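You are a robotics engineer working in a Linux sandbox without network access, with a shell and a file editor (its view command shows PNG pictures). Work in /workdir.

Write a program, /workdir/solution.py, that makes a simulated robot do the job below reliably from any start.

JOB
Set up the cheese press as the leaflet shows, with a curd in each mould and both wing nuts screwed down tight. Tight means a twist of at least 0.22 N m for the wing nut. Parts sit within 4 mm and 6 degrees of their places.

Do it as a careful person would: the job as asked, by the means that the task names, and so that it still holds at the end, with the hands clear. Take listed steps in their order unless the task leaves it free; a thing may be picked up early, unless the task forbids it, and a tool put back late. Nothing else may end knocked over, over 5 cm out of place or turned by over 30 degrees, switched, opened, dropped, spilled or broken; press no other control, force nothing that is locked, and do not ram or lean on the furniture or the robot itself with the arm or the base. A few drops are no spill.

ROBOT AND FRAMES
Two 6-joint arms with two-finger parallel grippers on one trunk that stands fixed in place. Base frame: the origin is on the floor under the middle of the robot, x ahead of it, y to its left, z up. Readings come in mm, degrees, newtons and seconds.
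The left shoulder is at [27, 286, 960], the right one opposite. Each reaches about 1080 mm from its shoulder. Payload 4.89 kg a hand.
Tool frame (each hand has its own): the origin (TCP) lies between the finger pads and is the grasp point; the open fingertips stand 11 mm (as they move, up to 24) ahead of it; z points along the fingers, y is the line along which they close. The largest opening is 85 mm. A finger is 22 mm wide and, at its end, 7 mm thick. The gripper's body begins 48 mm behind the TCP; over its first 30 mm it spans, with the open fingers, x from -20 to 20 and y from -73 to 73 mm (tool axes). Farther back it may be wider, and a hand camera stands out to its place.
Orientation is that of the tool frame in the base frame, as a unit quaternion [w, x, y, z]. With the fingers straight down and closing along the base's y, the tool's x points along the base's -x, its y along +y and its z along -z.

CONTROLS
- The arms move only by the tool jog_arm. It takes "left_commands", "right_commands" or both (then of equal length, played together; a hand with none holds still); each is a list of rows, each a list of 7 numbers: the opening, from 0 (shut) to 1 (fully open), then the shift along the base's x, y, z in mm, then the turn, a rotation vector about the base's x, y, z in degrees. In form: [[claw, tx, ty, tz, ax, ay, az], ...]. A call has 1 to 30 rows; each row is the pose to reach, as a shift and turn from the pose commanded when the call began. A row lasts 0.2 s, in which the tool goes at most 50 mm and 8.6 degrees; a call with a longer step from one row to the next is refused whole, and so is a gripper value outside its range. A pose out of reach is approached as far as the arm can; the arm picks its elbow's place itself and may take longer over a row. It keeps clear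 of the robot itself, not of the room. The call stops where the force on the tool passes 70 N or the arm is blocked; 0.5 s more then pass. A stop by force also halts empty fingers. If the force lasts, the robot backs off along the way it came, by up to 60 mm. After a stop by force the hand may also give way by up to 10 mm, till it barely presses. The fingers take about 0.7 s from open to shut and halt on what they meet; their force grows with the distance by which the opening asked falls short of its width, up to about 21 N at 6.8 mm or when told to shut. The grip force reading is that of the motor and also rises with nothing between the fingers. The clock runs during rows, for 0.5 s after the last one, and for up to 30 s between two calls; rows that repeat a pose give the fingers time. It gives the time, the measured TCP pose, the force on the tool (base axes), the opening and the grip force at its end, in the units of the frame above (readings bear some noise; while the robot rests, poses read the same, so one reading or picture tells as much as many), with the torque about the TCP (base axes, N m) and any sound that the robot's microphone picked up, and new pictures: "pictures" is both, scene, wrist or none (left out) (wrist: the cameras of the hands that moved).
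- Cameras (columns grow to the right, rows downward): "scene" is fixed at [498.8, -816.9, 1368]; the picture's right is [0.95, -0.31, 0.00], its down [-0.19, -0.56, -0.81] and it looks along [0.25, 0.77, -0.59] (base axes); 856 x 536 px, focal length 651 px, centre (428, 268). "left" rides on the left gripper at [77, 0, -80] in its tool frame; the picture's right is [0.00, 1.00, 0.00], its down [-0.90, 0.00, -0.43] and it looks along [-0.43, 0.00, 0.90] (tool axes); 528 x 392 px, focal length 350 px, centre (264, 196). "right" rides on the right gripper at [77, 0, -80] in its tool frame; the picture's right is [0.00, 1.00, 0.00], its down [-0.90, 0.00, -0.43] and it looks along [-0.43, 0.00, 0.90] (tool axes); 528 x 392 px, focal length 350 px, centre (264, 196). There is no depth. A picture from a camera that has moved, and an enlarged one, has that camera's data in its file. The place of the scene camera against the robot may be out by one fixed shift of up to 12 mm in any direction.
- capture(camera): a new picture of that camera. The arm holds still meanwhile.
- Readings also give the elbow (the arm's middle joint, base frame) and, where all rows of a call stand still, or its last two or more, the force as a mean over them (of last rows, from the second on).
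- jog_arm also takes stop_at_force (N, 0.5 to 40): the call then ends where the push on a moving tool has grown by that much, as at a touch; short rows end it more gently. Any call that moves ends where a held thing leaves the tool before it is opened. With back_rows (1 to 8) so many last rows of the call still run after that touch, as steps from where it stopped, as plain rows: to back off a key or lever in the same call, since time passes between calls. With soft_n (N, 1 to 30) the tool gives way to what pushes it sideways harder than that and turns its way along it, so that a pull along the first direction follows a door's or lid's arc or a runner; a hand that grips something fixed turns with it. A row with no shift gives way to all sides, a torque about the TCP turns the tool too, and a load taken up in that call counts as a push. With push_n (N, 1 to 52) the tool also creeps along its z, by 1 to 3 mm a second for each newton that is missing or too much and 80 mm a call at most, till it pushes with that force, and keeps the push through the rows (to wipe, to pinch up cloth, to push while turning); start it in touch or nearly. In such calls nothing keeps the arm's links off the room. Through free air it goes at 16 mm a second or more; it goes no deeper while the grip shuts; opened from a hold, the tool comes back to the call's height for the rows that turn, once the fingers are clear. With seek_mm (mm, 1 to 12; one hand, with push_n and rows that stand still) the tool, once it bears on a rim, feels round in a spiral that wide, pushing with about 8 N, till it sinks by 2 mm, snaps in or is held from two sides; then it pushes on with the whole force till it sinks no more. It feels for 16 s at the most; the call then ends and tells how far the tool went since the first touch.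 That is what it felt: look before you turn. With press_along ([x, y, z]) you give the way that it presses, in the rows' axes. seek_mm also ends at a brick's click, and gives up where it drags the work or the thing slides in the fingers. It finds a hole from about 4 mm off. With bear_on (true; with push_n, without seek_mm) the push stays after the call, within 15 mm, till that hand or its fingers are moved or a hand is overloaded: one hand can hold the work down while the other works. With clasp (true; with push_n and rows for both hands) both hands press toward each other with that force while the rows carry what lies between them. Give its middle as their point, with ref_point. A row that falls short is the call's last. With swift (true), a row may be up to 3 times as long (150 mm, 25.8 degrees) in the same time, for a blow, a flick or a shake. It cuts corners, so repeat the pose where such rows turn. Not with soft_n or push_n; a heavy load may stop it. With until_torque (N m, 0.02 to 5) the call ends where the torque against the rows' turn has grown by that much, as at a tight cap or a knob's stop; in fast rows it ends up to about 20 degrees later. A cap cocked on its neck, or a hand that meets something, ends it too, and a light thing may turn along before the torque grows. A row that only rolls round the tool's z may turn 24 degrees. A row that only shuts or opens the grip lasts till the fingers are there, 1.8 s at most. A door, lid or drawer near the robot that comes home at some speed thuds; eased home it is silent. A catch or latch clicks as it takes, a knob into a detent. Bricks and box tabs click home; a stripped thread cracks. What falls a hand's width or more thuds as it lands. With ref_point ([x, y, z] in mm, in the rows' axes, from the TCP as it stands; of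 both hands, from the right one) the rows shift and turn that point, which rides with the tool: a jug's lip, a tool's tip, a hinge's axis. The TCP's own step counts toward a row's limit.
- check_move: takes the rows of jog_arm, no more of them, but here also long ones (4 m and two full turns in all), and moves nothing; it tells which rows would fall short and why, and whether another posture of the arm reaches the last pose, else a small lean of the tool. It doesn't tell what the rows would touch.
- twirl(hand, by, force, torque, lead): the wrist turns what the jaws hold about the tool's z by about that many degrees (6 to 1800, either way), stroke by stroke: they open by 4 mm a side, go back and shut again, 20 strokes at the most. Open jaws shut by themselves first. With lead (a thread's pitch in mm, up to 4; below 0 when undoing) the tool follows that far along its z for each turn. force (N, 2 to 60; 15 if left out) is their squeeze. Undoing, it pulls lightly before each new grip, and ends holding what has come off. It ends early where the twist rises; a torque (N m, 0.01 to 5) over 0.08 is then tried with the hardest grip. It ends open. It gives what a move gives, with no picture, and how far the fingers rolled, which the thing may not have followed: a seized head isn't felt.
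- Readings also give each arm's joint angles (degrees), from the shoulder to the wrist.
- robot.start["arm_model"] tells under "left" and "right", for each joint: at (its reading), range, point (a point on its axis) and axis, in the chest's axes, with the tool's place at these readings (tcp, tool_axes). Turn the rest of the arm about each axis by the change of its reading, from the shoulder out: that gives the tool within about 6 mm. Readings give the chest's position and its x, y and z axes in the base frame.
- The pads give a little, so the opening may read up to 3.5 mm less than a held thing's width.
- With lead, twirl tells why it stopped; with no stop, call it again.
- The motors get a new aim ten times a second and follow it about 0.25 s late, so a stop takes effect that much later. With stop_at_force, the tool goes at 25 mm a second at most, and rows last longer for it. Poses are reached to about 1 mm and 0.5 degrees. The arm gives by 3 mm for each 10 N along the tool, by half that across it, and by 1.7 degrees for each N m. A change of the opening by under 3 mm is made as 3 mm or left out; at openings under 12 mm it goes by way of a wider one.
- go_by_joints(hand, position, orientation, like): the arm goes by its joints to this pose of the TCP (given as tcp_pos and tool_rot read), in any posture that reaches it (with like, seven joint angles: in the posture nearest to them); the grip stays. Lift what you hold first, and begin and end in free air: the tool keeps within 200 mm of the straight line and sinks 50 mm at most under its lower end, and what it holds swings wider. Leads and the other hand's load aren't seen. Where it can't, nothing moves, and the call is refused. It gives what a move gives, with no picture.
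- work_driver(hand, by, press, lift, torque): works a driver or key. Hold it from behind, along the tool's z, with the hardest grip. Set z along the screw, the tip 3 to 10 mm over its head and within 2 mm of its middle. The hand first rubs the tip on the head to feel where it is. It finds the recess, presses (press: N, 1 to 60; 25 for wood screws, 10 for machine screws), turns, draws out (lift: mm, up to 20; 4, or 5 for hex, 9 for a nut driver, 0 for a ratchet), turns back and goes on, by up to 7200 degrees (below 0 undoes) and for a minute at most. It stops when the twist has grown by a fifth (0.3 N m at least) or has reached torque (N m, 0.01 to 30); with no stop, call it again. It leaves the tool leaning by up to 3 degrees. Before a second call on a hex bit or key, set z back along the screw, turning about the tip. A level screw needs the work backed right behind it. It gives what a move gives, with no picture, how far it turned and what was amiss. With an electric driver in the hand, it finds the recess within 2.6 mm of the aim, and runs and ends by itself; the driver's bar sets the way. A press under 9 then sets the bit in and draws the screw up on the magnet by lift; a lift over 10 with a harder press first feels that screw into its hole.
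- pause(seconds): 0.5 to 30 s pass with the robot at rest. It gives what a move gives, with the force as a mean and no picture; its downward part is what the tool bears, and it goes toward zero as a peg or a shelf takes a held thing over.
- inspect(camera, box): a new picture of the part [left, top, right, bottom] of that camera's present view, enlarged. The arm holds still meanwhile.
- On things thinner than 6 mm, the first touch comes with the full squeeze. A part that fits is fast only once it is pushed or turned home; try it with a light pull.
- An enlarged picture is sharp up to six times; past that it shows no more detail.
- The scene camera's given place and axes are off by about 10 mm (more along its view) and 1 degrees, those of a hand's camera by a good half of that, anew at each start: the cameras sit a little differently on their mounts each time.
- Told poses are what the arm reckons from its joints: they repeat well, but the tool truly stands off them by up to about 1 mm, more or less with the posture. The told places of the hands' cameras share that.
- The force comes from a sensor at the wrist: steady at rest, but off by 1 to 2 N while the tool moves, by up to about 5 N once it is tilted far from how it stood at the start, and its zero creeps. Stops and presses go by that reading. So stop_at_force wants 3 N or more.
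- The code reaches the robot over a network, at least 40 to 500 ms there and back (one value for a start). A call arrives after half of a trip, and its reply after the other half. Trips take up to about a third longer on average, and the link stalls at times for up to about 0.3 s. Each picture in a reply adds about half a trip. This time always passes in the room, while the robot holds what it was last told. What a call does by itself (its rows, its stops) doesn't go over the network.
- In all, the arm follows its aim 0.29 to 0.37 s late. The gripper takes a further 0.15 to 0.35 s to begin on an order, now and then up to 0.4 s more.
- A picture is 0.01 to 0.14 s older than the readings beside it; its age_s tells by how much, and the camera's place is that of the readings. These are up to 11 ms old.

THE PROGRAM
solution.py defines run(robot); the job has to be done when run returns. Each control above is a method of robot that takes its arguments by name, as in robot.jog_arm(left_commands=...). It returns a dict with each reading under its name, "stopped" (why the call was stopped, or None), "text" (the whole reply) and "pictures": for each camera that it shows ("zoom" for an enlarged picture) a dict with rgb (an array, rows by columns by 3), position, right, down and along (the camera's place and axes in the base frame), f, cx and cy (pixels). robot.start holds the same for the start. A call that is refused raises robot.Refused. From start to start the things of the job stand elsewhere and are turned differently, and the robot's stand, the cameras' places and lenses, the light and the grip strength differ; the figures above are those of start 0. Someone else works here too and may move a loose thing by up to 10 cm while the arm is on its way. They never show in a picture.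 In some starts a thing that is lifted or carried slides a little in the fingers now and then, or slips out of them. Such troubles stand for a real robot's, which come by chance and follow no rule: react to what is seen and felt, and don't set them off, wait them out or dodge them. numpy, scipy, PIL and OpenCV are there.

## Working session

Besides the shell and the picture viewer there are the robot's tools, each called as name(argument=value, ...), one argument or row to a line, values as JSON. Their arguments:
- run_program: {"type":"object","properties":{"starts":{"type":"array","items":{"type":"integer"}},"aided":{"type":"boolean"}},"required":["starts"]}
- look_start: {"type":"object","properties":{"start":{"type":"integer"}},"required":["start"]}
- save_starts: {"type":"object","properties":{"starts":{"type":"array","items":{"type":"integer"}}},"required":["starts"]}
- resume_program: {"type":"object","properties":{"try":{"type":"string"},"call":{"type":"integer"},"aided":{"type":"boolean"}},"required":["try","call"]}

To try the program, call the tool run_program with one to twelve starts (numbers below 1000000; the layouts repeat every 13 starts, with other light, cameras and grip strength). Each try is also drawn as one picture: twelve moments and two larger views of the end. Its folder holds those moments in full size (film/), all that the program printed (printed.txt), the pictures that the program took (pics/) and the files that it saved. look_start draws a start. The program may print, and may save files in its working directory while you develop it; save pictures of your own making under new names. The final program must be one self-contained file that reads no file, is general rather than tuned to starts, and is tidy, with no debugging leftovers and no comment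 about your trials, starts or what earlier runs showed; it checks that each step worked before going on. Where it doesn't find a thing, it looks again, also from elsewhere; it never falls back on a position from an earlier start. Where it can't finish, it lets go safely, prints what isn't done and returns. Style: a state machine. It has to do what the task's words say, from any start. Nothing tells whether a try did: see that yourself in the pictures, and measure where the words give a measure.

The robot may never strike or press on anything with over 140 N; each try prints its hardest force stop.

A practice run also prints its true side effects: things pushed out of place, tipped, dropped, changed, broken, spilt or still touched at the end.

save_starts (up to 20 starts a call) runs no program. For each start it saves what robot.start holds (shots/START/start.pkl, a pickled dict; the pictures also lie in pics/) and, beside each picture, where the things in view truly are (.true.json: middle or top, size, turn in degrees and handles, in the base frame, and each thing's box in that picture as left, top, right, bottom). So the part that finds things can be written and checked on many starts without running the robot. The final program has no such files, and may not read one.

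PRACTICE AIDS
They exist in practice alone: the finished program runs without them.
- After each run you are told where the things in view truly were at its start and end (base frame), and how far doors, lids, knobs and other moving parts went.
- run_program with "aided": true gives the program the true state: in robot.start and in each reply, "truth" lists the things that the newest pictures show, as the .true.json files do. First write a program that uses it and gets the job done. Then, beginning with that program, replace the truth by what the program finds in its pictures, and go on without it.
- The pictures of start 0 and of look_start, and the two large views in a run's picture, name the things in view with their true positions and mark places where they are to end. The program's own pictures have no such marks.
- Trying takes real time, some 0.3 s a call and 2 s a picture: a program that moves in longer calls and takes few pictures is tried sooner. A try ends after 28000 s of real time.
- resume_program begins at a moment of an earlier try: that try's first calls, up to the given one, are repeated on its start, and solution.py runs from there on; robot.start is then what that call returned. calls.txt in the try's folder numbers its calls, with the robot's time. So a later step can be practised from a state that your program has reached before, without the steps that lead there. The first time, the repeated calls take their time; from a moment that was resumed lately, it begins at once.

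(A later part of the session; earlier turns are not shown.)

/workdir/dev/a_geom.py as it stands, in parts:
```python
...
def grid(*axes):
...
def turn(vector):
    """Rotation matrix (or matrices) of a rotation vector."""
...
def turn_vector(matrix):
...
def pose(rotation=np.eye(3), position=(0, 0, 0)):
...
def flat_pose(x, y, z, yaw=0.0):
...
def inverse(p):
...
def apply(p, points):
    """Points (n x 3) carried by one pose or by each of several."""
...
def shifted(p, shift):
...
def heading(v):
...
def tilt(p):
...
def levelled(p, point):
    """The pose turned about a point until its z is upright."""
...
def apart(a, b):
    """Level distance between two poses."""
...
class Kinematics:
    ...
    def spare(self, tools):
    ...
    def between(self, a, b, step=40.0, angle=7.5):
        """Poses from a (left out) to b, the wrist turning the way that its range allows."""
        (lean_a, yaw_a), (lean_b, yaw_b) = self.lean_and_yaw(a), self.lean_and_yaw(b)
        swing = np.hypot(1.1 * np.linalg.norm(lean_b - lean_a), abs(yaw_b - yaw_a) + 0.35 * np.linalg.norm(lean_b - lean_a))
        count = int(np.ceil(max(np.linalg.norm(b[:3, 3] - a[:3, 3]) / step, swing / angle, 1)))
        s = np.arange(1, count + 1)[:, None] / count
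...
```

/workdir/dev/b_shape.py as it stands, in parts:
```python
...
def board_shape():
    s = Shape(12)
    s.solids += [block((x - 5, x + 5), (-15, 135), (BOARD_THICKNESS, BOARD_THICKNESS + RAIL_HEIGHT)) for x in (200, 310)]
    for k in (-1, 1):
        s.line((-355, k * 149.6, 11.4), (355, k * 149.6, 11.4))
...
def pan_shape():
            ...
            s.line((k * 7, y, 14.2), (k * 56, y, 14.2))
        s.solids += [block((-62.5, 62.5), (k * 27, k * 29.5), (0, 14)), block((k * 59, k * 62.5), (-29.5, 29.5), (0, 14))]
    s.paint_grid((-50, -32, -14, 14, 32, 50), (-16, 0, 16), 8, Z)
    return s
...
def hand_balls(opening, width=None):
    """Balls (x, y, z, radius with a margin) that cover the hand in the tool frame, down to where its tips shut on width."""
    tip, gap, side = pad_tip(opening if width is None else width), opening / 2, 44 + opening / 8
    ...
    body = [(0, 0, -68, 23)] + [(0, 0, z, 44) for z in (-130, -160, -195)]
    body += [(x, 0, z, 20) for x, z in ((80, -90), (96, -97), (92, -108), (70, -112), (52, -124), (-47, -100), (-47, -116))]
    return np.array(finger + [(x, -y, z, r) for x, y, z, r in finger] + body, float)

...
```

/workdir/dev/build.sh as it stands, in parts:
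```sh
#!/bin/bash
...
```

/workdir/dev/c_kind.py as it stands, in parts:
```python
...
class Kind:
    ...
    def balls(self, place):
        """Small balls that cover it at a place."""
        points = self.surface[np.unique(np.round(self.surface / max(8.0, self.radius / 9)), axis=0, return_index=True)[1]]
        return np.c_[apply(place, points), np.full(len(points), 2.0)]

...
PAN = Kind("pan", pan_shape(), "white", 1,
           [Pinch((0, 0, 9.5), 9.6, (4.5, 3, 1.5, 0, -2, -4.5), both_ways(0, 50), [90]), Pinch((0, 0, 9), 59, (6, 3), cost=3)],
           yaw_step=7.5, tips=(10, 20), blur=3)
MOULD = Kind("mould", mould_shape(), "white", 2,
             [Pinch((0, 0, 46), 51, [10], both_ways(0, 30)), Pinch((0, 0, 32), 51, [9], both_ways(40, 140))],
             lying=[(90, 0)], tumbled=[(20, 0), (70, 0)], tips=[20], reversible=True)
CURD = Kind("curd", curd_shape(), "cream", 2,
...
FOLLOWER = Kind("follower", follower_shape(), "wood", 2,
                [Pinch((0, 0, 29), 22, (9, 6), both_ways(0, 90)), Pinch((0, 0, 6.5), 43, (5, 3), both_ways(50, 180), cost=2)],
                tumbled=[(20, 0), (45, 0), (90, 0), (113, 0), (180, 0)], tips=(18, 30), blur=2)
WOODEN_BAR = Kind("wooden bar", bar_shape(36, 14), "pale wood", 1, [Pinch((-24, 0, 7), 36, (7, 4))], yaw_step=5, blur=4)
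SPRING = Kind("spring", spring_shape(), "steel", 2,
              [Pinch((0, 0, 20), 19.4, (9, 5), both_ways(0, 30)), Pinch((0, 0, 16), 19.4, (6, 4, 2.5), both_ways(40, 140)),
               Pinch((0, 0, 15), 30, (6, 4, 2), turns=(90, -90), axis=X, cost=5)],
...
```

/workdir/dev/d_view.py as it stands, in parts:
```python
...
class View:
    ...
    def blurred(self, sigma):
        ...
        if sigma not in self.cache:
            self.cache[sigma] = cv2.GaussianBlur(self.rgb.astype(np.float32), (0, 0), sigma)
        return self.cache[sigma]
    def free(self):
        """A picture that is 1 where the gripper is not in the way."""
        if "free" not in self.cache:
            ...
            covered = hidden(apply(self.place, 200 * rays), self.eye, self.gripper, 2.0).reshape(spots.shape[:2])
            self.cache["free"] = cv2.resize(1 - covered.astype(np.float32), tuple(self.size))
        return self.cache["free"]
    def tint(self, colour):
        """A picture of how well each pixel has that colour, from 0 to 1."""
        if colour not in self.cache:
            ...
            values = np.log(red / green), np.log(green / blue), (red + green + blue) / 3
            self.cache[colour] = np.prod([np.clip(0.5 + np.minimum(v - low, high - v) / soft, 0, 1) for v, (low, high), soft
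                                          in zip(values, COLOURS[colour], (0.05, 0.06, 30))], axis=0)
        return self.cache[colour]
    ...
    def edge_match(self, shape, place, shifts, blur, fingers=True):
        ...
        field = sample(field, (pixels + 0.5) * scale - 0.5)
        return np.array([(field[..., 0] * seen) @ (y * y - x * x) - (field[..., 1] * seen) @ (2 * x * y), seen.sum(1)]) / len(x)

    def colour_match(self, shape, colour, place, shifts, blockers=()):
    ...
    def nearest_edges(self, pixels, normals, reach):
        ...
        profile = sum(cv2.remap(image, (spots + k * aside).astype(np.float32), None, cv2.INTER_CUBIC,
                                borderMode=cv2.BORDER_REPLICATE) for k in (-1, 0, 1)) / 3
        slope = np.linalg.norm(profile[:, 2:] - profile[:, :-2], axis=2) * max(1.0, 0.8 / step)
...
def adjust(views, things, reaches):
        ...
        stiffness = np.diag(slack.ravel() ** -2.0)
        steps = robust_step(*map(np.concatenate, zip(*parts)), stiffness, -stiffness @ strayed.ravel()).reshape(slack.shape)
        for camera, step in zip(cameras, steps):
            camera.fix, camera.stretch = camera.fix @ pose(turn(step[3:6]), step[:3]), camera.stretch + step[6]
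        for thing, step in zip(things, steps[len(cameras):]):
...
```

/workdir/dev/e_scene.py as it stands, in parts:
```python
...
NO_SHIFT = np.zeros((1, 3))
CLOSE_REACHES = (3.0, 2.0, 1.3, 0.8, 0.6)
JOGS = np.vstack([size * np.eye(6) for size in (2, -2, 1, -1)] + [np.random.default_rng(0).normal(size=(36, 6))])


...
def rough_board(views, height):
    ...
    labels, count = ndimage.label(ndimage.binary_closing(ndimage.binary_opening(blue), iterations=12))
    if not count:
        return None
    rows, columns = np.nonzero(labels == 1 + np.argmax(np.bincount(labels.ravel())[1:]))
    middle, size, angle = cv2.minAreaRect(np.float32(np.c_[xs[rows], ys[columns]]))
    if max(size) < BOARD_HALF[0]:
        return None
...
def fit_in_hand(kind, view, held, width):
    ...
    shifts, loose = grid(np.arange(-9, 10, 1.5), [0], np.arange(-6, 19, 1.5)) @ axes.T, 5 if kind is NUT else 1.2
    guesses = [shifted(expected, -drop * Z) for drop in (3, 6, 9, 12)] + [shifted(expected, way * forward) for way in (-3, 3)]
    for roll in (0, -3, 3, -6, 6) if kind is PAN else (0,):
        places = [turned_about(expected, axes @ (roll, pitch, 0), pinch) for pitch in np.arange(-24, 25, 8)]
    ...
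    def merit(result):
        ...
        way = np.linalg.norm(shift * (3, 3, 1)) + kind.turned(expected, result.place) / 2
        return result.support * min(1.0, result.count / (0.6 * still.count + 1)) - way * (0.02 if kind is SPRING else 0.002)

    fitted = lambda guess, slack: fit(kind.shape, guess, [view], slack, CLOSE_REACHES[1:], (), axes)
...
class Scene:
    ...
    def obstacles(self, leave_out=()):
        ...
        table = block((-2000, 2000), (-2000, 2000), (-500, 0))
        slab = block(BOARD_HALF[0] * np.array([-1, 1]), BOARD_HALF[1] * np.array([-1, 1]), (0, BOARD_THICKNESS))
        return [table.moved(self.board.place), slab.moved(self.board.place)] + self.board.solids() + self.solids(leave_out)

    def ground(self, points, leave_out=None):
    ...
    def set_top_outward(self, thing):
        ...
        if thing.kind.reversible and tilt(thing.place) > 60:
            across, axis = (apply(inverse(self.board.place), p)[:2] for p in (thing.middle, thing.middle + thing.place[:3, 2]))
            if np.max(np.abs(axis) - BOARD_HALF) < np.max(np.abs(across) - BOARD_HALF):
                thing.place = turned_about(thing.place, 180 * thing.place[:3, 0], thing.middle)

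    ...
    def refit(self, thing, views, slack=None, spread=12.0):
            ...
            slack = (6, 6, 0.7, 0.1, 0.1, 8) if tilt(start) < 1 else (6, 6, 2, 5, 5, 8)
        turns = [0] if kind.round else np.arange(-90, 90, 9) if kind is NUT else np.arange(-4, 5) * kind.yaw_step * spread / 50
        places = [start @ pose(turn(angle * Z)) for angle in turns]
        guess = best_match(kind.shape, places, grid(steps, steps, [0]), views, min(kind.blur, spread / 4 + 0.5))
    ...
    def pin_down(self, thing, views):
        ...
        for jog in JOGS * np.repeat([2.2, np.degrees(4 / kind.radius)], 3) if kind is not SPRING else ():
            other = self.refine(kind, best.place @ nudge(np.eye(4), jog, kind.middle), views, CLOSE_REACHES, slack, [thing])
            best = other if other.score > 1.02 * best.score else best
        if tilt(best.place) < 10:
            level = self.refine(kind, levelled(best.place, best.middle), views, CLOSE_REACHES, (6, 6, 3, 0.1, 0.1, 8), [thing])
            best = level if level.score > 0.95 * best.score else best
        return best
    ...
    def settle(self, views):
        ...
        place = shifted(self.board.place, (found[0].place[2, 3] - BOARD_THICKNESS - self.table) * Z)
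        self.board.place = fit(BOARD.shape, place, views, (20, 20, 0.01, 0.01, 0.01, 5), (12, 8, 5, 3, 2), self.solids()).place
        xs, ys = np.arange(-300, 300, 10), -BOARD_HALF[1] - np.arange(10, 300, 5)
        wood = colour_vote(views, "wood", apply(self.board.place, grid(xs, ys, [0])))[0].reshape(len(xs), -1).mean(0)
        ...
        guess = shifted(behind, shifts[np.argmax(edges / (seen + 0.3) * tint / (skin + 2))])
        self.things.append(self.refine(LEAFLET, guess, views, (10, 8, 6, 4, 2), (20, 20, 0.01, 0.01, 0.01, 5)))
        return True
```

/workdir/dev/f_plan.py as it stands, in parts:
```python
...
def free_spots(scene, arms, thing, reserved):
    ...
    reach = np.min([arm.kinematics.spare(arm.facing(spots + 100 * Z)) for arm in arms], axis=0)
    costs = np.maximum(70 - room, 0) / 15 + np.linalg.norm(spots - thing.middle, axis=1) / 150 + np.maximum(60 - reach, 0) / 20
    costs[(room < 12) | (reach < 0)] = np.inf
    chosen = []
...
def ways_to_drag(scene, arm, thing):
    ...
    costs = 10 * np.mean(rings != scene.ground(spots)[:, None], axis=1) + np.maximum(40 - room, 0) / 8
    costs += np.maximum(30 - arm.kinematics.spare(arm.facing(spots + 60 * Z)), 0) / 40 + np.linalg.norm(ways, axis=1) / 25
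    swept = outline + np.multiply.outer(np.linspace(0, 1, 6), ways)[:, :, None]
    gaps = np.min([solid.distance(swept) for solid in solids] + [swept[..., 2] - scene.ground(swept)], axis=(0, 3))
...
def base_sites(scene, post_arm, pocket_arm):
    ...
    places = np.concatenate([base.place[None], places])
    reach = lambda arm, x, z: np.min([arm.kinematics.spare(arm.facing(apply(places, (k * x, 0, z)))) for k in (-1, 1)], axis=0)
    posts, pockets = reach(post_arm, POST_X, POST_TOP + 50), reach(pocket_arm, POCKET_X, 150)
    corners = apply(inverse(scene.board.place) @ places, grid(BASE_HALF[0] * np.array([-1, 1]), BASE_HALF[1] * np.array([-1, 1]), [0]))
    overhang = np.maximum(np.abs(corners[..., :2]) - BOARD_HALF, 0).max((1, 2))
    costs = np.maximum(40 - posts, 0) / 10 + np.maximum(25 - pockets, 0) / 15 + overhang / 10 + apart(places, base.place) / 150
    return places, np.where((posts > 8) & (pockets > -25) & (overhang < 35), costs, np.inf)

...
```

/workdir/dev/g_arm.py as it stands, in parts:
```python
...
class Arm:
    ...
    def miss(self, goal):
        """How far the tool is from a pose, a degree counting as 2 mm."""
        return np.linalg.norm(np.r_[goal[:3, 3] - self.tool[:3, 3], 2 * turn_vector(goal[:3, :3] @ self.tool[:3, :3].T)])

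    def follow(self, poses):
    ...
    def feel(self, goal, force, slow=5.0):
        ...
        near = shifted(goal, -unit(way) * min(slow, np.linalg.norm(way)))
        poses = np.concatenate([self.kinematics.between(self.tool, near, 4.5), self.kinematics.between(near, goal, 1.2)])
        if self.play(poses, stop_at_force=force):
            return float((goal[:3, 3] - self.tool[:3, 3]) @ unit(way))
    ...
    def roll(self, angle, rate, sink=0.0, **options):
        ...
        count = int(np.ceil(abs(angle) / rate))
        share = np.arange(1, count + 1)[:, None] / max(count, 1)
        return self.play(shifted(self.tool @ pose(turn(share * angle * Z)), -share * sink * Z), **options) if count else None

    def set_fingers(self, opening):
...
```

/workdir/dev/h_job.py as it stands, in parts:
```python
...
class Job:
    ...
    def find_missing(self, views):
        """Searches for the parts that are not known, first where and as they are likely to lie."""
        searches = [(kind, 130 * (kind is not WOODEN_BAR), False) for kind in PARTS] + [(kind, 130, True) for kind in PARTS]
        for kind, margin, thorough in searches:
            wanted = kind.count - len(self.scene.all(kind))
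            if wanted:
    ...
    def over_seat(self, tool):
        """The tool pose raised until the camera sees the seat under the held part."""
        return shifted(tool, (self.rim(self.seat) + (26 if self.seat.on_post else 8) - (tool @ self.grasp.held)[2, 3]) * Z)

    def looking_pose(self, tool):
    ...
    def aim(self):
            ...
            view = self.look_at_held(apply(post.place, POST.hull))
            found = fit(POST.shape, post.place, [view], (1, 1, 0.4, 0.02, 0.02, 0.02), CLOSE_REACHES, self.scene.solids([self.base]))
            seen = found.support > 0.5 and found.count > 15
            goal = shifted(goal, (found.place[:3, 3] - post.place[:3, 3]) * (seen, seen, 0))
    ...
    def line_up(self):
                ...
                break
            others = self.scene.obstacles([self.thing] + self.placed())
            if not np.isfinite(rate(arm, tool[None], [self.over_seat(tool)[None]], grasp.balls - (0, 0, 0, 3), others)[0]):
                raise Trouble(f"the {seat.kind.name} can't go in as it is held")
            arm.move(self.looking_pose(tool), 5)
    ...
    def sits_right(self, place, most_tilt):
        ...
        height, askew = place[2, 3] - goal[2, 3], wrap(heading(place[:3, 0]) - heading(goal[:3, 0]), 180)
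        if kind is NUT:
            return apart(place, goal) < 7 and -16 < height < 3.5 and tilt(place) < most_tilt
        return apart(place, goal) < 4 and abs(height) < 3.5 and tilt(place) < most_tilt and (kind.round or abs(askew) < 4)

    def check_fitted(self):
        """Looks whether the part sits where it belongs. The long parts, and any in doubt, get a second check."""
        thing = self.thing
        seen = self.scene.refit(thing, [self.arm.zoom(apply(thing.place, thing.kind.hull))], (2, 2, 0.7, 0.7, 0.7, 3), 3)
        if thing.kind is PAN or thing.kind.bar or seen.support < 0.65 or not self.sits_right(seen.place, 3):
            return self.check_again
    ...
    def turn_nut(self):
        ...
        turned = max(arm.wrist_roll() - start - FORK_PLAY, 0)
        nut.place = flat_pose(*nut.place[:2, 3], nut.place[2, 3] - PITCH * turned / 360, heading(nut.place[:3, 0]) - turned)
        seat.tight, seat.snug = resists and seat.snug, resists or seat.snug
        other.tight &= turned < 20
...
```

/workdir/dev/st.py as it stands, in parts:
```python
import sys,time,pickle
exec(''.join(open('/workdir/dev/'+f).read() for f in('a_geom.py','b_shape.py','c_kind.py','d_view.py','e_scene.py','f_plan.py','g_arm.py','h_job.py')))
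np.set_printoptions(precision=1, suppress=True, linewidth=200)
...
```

```bash
cd /workdir/dev; python3 - <<'E'
from ed import sub
sub('a_geom.py','''        swing = np.hypot(1.1 * np.linalg.norm(lean_b - lean_a), abs(yaw_b - yaw_a) + 0.35 * np.linalg.norm(lean_b - lean_a))
''','''        tipping = np.linalg.norm(lean_b - lean_a)
        swing = np.hypot(1.1 * tipping, abs(yaw_b - yaw_a) + 0.35 * tipping)
''')
sub('b_shape.py','''    s.solids += [block((x - 5, x + 5), (-15, 135), (BOARD_THICKNESS, BOARD_THICKNESS + RAIL_HEIGHT)) for x in (200, 310)]
''','''    for x in (200, 310):
        s.solids.append(block((x - 5, x + 5), (-15, 135), (BOARD_THICKNESS, BOARD_THICKNESS + RAIL_HEIGHT)))
''')
sub('b_shape.py','''(k * 27, k * 29.5), (0, 14)), block((k * 59''','''(k * 27, k * 29.5), (0, 14)),
                     block((k * 59''')
sub('b_shape.py','''"""Balls (x, y, z, radius with a margin) that cover the hand in the tool frame, down to where its tips shut on width."""''','''"""Balls (x, y, z, radius) that cover the hand in the tool frame, down to where its tips shut on width."""''')
sub('b_shape.py','''    body += [(x, 0, z, 20) for x, z in ((80, -90), (96, -97), (92, -108), (70, -112), (52, -124), (-47, -100), (-47, -116))]
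''','''    body += [(x, 0, z, 20) for x, z in ((80, -90), (96, -97), (92, -108), (70, -112), (52, -124))]
    body += [(-47, 0, z, 20) for z in (-100, -116)]
''')
sub('c_kind.py','''        points = self.surface[np.unique(np.round(self.surface / max(8.0, self.radius / 9)), axis=0, return_index=True)[1]]
''','''        cells = np.round(self.surface / max(8.0, self.radius / 9))
        points = self.surface[np.unique(cells, axis=0, return_index=True)[1]]
''')
sub('c_kind.py','''[90]), Pinch((0, 0, 9), 59''','''[90]),
            Pinch((0, 0, 9), 59''')
sub('c_kind.py','''both_ways(0, 90)), Pinch((0, 0, 6.5)''','''both_ways(0, 90)),
                 Pinch((0, 0, 6.5)''')
sub('c_kind.py','''both_ways(0, 30)), Pinch((0, 0, 16), 19.4''','''both_ways(0, 30)),
               Pinch((0, 0, 16), 19.4''')
sub('d_view.py','''            self.cache[colour] = np.prod([np.clip(0.5 + np.minimum(v - low, high - v) / soft, 0, 1) for v, (low, high), soft
                                          in zip(values, COLOURS[colour], (0.05, 0.06, 30))], axis=0)''','''            bounds = zip(values, COLOURS[colour], (0.05, 0.06, 30))
            self.cache[colour] = np.prod([np.clip(0.5 + np.minimum(v - low, high - v) / soft, 0, 1)
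                                          for v, (low, high), soft in bounds], axis=0)''')
sub('d_view.py','''        return np.array([(field[..., 0] * seen) @ (y * y - x * x) - (field[..., 1] * seen) @ (2 * x * y), seen.sum(1)]) / len(x)
''','''        aligned = (field[..., 0] * seen) @ (y * y - x * x) - (field[..., 1] * seen) @ (2 * x * y)
        return np.array([aligned, seen.sum(1)]) / len(x)
''')
sub('d_view.py','''-stiffness @ strayed.ravel()).reshape(slack.shape)
''','''-stiffness @ strayed.ravel())
        steps = steps.reshape(slack.shape)
''')
sub('e_scene.py',"for drop in (3, 6, 9, 12)] + [shifted(","for drop in (3, 6, 9, 12)]\n    guesses += [shifted(")
sub('e_scene.py','''        return result.support * min(1.0, result.count / (0.6 * still.count + 1)) - way * (0.02 if kind is SPRING else 0.002)
''','''        in_sight = min(1.0, result.count / (0.6 * still.count + 1))
        return result.support * in_sight - way * (0.02 if kind is SPRING else 0.002)
''')
sub('e_scene.py','''        slab = block(BOARD_HALF[0] * np.array([-1, 1]), BOARD_HALF[1] * np.array([-1, 1]), (0, BOARD_THICKNESS))
        return [table.moved(self.board.place), slab.moved(self.board.place)] + self.board.solids() + self.solids(leave_out)
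''','''        slab = block(*np.outer(BOARD_HALF, (-1, 1)), (0, BOARD_THICKNESS))
        return [solid.moved(self.board.place) for solid in (table, slab)] + self.board.solids() + self.solids(leave_out)
''')
sub('e_scene.py','''            across, axis = (apply(inverse(self.board.place), p)[:2] for p in (thing.middle, thing.middle + thing.place[:3, 2]))
            if np.max(np.abs(axis) - BOARD_HALF) < np.max(np.abs(across) - BOARD_HALF):
''','''            middle, upper = apply(inverse(self.board.place), [thing.middle, thing.middle + thing.place[:3, 2]])[:, :2]
            if np.max(np.abs(upper) - BOARD_HALF) < np.max(np.abs(middle) - BOARD_HALF):
''')
sub('e_scene.py','''        turns = [0] if kind.round else np.arange(-90, 90, 9) if kind is NUT else np.arange(-4, 5) * kind.yaw_step * spread / 50
''','''        if kind is NUT:
            turns = np.arange(-90, 90, 9)
        else:
            turns = [0] if kind.round else np.arange(-4, 5) * kind.yaw_step * spread / 50
''')
sub('e_scene.py','''            other = self.refine(kind, best.place @ nudge(np.eye(4), jog, kind.middle), views, CLOSE_REACHES, slack, [thing])
''','''            guess = best.place @ nudge(np.eye(4), jog, kind.middle)
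            other = self.refine(kind, guess, views, CLOSE_REACHES, slack, [thing])
''')
sub('e_scene.py','''            level = self.refine(kind, levelled(best.place, best.middle), views, CLOSE_REACHES, (6, 6, 3, 0.1, 0.1, 8), [thing])
''','''            guess = levelled(best.place, best.middle)
            level = self.refine(kind, guess, views, CLOSE_REACHES, (6, 6, 3, 0.1, 0.1, 8), [thing])
''')
sub('e_scene.py','''        self.board.place = fit(BOARD.shape, place, views, (20, 20, 0.01, 0.01, 0.01, 5), (12, 8, 5, 3, 2), self.solids()).place
''','''        self.board.place = fit(BOARD.shape, place, views, ON_TABLE, (12, 8, 5, 3, 2), self.solids()).place
''')
sub('e_scene.py',"(10, 8, 6, 4, 2), (20, 20, 0.01, 0.01, 0.01, 5)))","(10, 8, 6, 4, 2), ON_TABLE))")
sub('e_scene.py',"CLOSE_REACHES = (3.0, 2.0, 1.3, 0.8, 0.6)\n","CLOSE_REACHES = (3.0, 2.0, 1.3, 0.8, 0.6)\nON_TABLE = (20, 20, 0.01, 0.01, 0.01, 5)\n")
sub('f_plan.py',''' / 150 + np.maximum(60 - reach, 0) / 20
''',''' / 150
    costs += np.maximum(60 - reach, 0) / 20
''')
sub('f_plan.py',''' / 40 + np.linalg.norm(ways, axis=1) / 25
''',''' / 40
    costs += np.linalg.norm(ways, axis=1) / 25
''')
sub('f_plan.py','''    reach = lambda arm, x, z: np.min([arm.kinematics.spare(arm.facing(apply(places, (k * x, 0, z)))) for k in (-1, 1)], axis=0)
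    posts, pockets = reach(post_arm, POST_X, POST_TOP + 50), reach(pocket_arm, POCKET_X, 150)
    corners = apply(inverse(scene.board.place) @ places, grid(BASE_HALF[0] * np.array([-1, 1]), BASE_HALF[1] * np.array([-1, 1]), [0]))
''','''
    def reach(arm, x, z):
        return np.min([arm.kinematics.spare(arm.facing(apply(places, (k * x, 0, z)))) for k in (-1, 1)], axis=0)

    posts, pockets = reach(post_arm, POST_X, POST_TOP + 50), reach(pocket_arm, POCKET_X, 150)
    corners = apply(inverse(scene.board.place) @ places, grid(*np.outer(BASE_HALF, (-1, 1)), [0]))
''')
sub('f_plan.py',''' / 15 + overhang / 10 + apart(places, base.place) / 150
''',''' / 15
    costs += overhang / 10 + apart(places, base.place) / 150
''')
sub('g_arm.py','''        return np.linalg.norm(np.r_[goal[:3, 3] - self.tool[:3, 3], 2 * turn_vector(goal[:3, :3] @ self.tool[:3, :3].T)])
''','''        swing = turn_vector(goal[:3, :3] @ self.tool[:3, :3].T)
        return np.linalg.norm(np.r_[goal[:3, 3] - self.tool[:3, 3], 2 * swing])
''')
sub('g_arm.py','''        poses = np.concatenate([self.kinematics.between(self.tool, near, 4.5), self.kinematics.between(near, goal, 1.2)])
        if self.play(poses, stop_at_force=force):''','''        legs = self.kinematics.between(self.tool, near, 4.5), self.kinematics.between(near, goal, 1.2)
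        if self.play(np.concatenate(legs), stop_at_force=force):''')
sub('g_arm.py','''        share = np.arange(1, count + 1)[:, None] / max(count, 1)
        return self.play(shifted(self.tool @ pose(turn(share * angle * Z)), -share * sink * Z), **options) if count else None
''','''        if not count:
            return None
        share = np.arange(1, count + 1)[:, None] / count
        return self.play(shifted(self.tool @ pose(turn(share * angle * Z)), -share * sink * Z), **options)
''')
sub('h_job.py','''        searches = [(kind, 130 * (kind is not WOODEN_BAR), False) for kind in PARTS] + [(kind, 130, True) for kind in PARTS]
        for kind, margin, thorough in searches:
''','''        likely = [(kind, 130 * (kind is not WOODEN_BAR), False) for kind in PARTS]
        for kind, margin, thorough in likely + [(kind, 130, True) for kind in PARTS]:
''')
sub('h_job.py','''        return shifted(tool, (self.rim(self.seat) + (26 if self.seat.on_post else 8) - (tool @ self.grasp.held)[2, 3]) * Z)
''','''        height = self.rim(self.seat) + (26 if self.seat.on_post else 8)
        return shifted(tool, (height - (tool @ self.grasp.held)[2, 3]) * Z)
''')
sub('h_job.py','''            found = fit(POST.shape, post.place, [view], (1, 1, 0.4, 0.02, 0.02, 0.02), CLOSE_REACHES, self.scene.solids([self.base]))
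''','''            slack, blockers = (1, 1, 0.4, 0.02, 0.02, 0.02), self.scene.solids([self.base])
            found = fit(POST.shape, post.place, [view], slack, CLOSE_REACHES, blockers)
''')
sub('h_job.py','''            others = self.scene.obstacles([self.thing] + self.placed())
            if not np.isfinite(rate(arm, tool[None], [self.over_seat(tool)[None]], grasp.balls - (0, 0, 0, 3), others)[0]):
''','''            others, balls = self.scene.obstacles([self.thing] + self.placed()), grasp.balls - (0, 0, 0, 3)
            if not np.isfinite(rate(arm, tool[None], [self.over_seat(tool)[None]], balls, others)[0]):
''')
sub('h_job.py','''        return apart(place, goal) < 4 and abs(height) < 3.5 and tilt(place) < most_tilt and (kind.round or abs(askew) < 4)
''','''        aligned = tilt(place) < most_tilt and (kind.round or abs(askew) < 4)
        return apart(place, goal) < 4 and abs(height) < 3.5 and aligned
''')
sub('h_job.py','''        seen = self.scene.refit(thing, [self.arm.zoom(apply(thing.place, thing.kind.hull))], (2, 2, 0.7, 0.7, 0.7, 3), 3)
''','''        view = self.arm.zoom(apply(thing.place, thing.kind.hull))
        seen = self.scene.refit(thing, [view], (2, 2, 0.7, 0.7, 0.7, 3), 3)
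''')
sub('h_job.py','''        nut.place = flat_pose(*nut.place[:2, 3], nut.place[2, 3] - PITCH * turned / 360, heading(nut.place[:3, 0]) - turned)
''','''        x, y, z = nut.place[:3, 3]
        nut.place = flat_pose(x, y, z - PITCH * turned / 360, heading(nut.place[:3, 0]) - turned)
''')
E
awk 'length>120 {print FILENAME":"FNR": "$0}' [a-h]_*.py; ./build.sh "bad=24"; cd ..; python3 -c "
exec(open('dev/st.py').read()); j=state('032_start45',141); print(len(j.scene.obstacles())); print(base_sites(j.scene,j.arms[1],j.arms[0])[1][:2]); j.scene.set_top_outward(j.scene.all(MOULD)[1])"
```

```text
36
[ 1. inf]
```

run_program(
  starts=[47,49,50,51,52,53,54,55,56,57,58,59],
  aided=true,
)

```text
start 47: the simulator could not run this start; take another

start 49: the simulator could not run this start; take another

start 50: the simulator could not run this start; take another

start 51: the simulator could not run this start; take another

start 52: the simulator could not run this start; take another

start 53: the simulator could not run this start; take another

start 54: the simulator could not run this start; take another

start 55: the simulator could not run this start; take another

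start 56: the simulator could not run this start; take another

start 57: the simulator could not run this start; take another

start 58: the simulator could not run this start; take another

start 59: the simulator could not run this start; take another
```

```bash
cd /workdir; df -h . /tmp | cat; du -sh runs; ls runs | tail -15; ls runs/033_start47 2>/dev/null; python3 -c "import ast;ast.parse(open('solution.py').read()); print('parses')"; free -m; ps aux --sort=-%cpu | head -5 | cut -c1-150
```

```text
Filesystem      Size  Used Avail Use% Mounted on
/dev/vda        252G  8.4G   73G  11% /
/dev/vda        252G  8.4G   73G  11% /
6.8G	runs
032_start45
032_start46
032_start48
033_start47
033_start49
033_start50
033_start51
033_start52
033_start53
033_start54
033_start55
033_start56
033_start57
033_start58
033_start59
log.txt
pics
printed.txt
solution.py
parses
               total        used        free      shared  buff/cache   available
Mem:            3984         401        3596          13         221        3583
Swap:              0           0           0
USER       PID %CPU %MEM    VSZ   RSS TTY      STAT START   TIME COMMAND
root        51  0.9  0.0      0     0 ?        S    09:42   6:28 [kswapd0]
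root         1  0.5  0.3  68624 15808 ?        S<Ll 09:42   3:48 /process_api --firecracker-init --addr 0.0.0.0:2024 --max-ws-buffer-size 32768 --bloc
root     25590  0.3  0.0      0     0 ?        I    21:19   0:00 [kdamond.0]
```

```bash
cd /workdir/runs; for d in 033_*; do echo "$d: $(ls $d | tr '\n' ' ') pics=$(ls $d/pics 2>/dev/null| wc -l) $(stat -c %y $d/log.txt 2>/dev/null | cut -c12-19) | $(tail -1 $d/log.txt 2>/dev/null | cut -c1-100) | $(tail -2 $d/printed.txt | cut -c1-200)"; done; dmesg 2>/dev/null | tail -5
```

```text
033_start47: log.txt pics printed.txt solution.py  pics=38 21:20:04 | [34 55s]    search curd 2  4s [('0.79', [785.0, 131.0, 766.0], 0), ('0.74', [655.0, 215.0, 766.0], 0 | 
033_start49: log.txt pics printed.txt solution.py  pics=38 20:47:30 | [34 51s]    search pan 1  6s [('0.71', [907.0, 425.0, 747.0], 8)] | 
033_start50: log.txt pics printed.txt solution.py  pics=38 20:47:42 | [34 60s]    search wooden bar 1  3s [('0.83', [813.0, -322.0, 758.0], 0)] | 
033_start51: log.txt pics printed.txt solution.py  pics=38 20:47:42 | [34 68s]    search wooden bar 1  2s [('0.91', [874.0, -333.0, 758.0], 0)] | 
033_start52: log.txt pics printed.txt solution.py st  pics=38 21:20:14 | [34 59s] LOCATE base [822.8 -82.8 838.2] | 
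033_start53: log.txt pics printed.txt solution.py st  pics=38 21:20:10 | [34 53s] LOCATE curd [820.9   5.  766.2] | 
033_start54: log.txt pics printed.txt solution.py  pics=38 21:19:54 | [34 50s]    search curd 2  6s [('0.76', [653.0, 354.0, 766.0], 0), ('0.73', [691.0, 204.0, 766.0], 0 | 
033_start55: log.txt pics printed.txt solution.py st  pics=38 21:19:41 | [34 52s] LOCATE base [835.8  59.6 838.4] | 
033_start56: log.txt pics printed.txt solution.py  pics=38 21:20:02 | [34 55s]    search spring 2  2s [('0.76', [807.0, -247.0, 757.0], 0), ('0.67', [1020.0, -192.0, 739. | 
033_start57: log.txt pics printed.txt solution.py  pics=38 20:47:46 | [34 67s]    search curd 2  4s [('0.70', [720.0, 234.0, 765.0], 0), ('0.69', [720.0, 155.0, 765.0], 0 | 
033_start58: log.txt pics printed.txt solution.py st  pics=38 21:19:32 | [34 54s] LOCATE base [806.9 -90.  839. ] | 
033_start59: log.txt pics printed.txt solution.py  pics=38 20:47:41 | [34 49s]    search wing nut 2  3s [('0.64', [723.0, -302.0, 752.0], 88), ('0.60', [727.0, -196.0, 75 | 
```

```bash
cd /workdir/dev; grep -n "blurred(\|\.free()\|\.tint(\|sample(" [a-h]_*.py x_dbg.py | cut -c1-170
```

```text
d_view.py:49:def sample(image, pixels):
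d_view.py:95:    def blurred(self, sigma):
d_view.py:113:            red, green, blue = np.moveaxis(self.blurred(0.7) * self.camera.gain.astype(np.float32) + 8, 2, 0)
d_view.py:125:            small = cv2.resize(self.blurred(0.7), None, fx=scale, fy=scale, interpolation=cv2.INTER_AREA)
d_view.py:141:        seen = sample(self.free(), pixels) if fingers else self.inside(pixels)
d_view.py:142:        field = sample(field, (pixels + 0.5) * scale - 0.5)
d_view.py:154:        seen = sample(self.free(), pixels)
d_view.py:155:        return np.array([np.sum(sample(self.tint(colour), pixels) * seen, 1), np.sum(seen, 1)])
d_view.py:174:        image, aside = self.blurred(0.9 * step), max(1.2, step) * normals[:, None, ::-1] * (1, -1)
e_scene.py:17:        free = sample(view.free(), pixels).ravel()[:len(points)]
e_scene.py:18:        votes += free * sample(view.tint(colour), pixels).ravel()[:len(points)]
e_scene.py:150:        views = [views[k] for k in order if sample(views[k].free(), [[pixels[k]]]) > 0.5][:4]
```

```bash
cd /workdir/dev; python3 - <<'E'
from ed import sub
sub('d_view.py','''def sample(image, pixels):
    return cv2.remap(image, np.ascontiguousarray(pixels, np.float32), None, cv2.INTER_LINEAR)
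''','''def as_mask(shares):
    return np.uint8(255 * shares + 0.5)


def sample(image, pixels):
    """The values of a picture at the pixels; those of a mask run from 0 to 1."""
    values = cv2.remap(image, np.ascontiguousarray(pixels, np.float32), None, cv2.INTER_LINEAR)
    return values / np.float32(255) if image.dtype == np.uint8 else values
''')
sub('d_view.py','''    def blurred(self, sigma):
''','''    def blurred(self, sigma):
        """The picture smoothed, in hundredths of a grey level."""
''')
sub('d_view.py',"cv2.GaussianBlur(self.rgb.astype(np.float32), (0, 0), sigma)","np.int16(cv2.GaussianBlur(self.rgb * np.float32(100), (0, 0), sigma))")
sub('d_view.py','"""A picture that is 1 where the gripper is not in the way."""','"""A mask of where the gripper is not in the way."""')
sub('d_view.py',"cv2.resize(1 - covered.astype(np.float32), tuple(self.size))","cv2.resize(as_mask(~covered), tuple(self.size))")
sub('d_view.py','"""A picture of how well each pixel has that colour, from 0 to 1."""','"""A mask of how well each pixel has that colour."""')
sub('d_view.py',"self.blurred(0.7) * self.camera.gain.astype(np.float32) + 8","self.blurred(0.7) * np.float32(self.camera.gain / 100) + 8")
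sub('d_view.py','''            self.cache[colour] = np.prod([np.clip(0.5 + np.minimum(v - low, high - v) / soft, 0, 1)
                                          for v, (low, high), soft in bounds], axis=0)''','''            shares = [np.clip(0.5 + np.minimum(v - low, high - v) / soft, 0, 1) for v, (low, high), soft in bounds]
            self.cache[colour] = as_mask(np.prod(shares, axis=0))''')
sub('d_view.py',"cv2.resize(self.blurred(0.7), None,","cv2.resize(self.blurred(0.7) / np.float32(100), None,")
sub('d_view.py',"borderMode=cv2.BORDER_REPLICATE) for k in (-1, 0, 1)) / 3","borderMode=cv2.BORDER_REPLICATE) / np.float32(300) for k in (-1, 0, 1))")
E
OMP_NUM_THREADS=1 python3 t13.py
```

```text
start now 10 MB peak 10 MB
import now 92 MB peak 92 MB
views now 101 MB peak 101 MB
calib now 151 MB peak 176 MB
board now 160 MB peak 176 MB
settle now 197 MB peak 197 MB
find now 261 MB peak 263 MB
32 s
{0.7: 1.2, ('grain', 1): 0.7, 'free': 0.2, 'blue': 0.2, 'wood': 0.2, ('grain', 2): 0.3, ('grain', 3): 0.1, 1.1199999999999999: 1.2, 1.7920000000000003: 1.2, 'white': 0.2, 'red': 0.2, 'pale wood': 0.2, ('grain', 0): 1.7, 'cream': 0.2, 'brass': 0.2, 'steel': 0.2} 127.893376
board [845.1 -59.9 729.9] -90.03757211342166
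  base        [807.1 -90.  838.9] on board [ 30.1 -38.  109. ] z axis [  0.  -0. 100.] x [100.   3.  -0.] 
  leaflet     [1169.6    3.   861.9] on board [-63.1 324.5 132. ] z axis [ -0.  -0. 100.] x [  -0. -100.   -0.] 
  red bar     [ 944.6 -314.8  757.4] on board [254.8  99.7  27.4] z axis [ -0.  -0. 100.] x [  0. 100.   0.] 
  wooden bar  [ 864.7 -314.8  758.3] on board [254.8  19.8  28.3] z axis [ -0.   0. 100.] x [  0. 100.  -0.] 
  pan         [1001.    90.5  748.5] on board [-150.5  155.8   18.6] z axis [33. -0. 94.] x [  2. 100.  -0.] 
  mould       [856.4 148.  770.8] on board [-208.    11.1   40.9] z axis [ -0.   0. 100.] x [100.   0.   0.] 
  mould       [637.3 243.5 755.5] on board [-303.3 -208.    25.6] z axis [-100.    6.    1.] x [  6. 100.   0.] 
  curd        [828.3  77.  766.4] on board [-137.   -16.9   36.4] z axis [ -0.  -0. 100.] x [100.  -0.   0.] 
  curd        [647.7  80.4 750.7] on board [-140.2 -197.5   20.8] z axis [-100.    2.    0.] x [  2. 100.   0.] 
  wing nut    [ 993.7 -288.   751.1] on board [228.  148.8  21.2] z axis [ 54. -84.   2.] x [84. 54.  2.] 
  wing nut    [ 790.2 -399.6  751.5] on board [339.8 -54.6  21.6] z axis [ 39. -92.   2.] x [92. 39. -0.] 
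  spring      [ 734.1 -374.6  757. ] on board [ 314.8 -110.8   27.1] z axis [ -0.  -0. 100.] x [100.   0.   0.] 
  spring      [ 807.2 -275.9  756.9] on board [216.  -37.8  27. ] z axis [  0.   0. 100.] x [100.  -0.  -0.] 
  follower    [828.4 221.1 761. ] on board [-281.   -16.9   31.1] z axis [ -0.  -0. 100.] x [100.   0.   0.] 
  follower    [912.5 309.1 761.2] on board [-369.1   67.2   31.3] z axis [ -0.   0. 100.] x [100.  -0.   0.] 
freed now 193 MB peak 263 MB
grasp now 193 MB peak 263 MB
site now 193 MB peak 263 MB
press now 193 MB peak 263 MB
route now 193 MB peak 263 MB
```

```bash
cd /workdir/dev; ./build.sh "bad=24"; rm -rf ../runs/033_*
```

```text
(no output)
```

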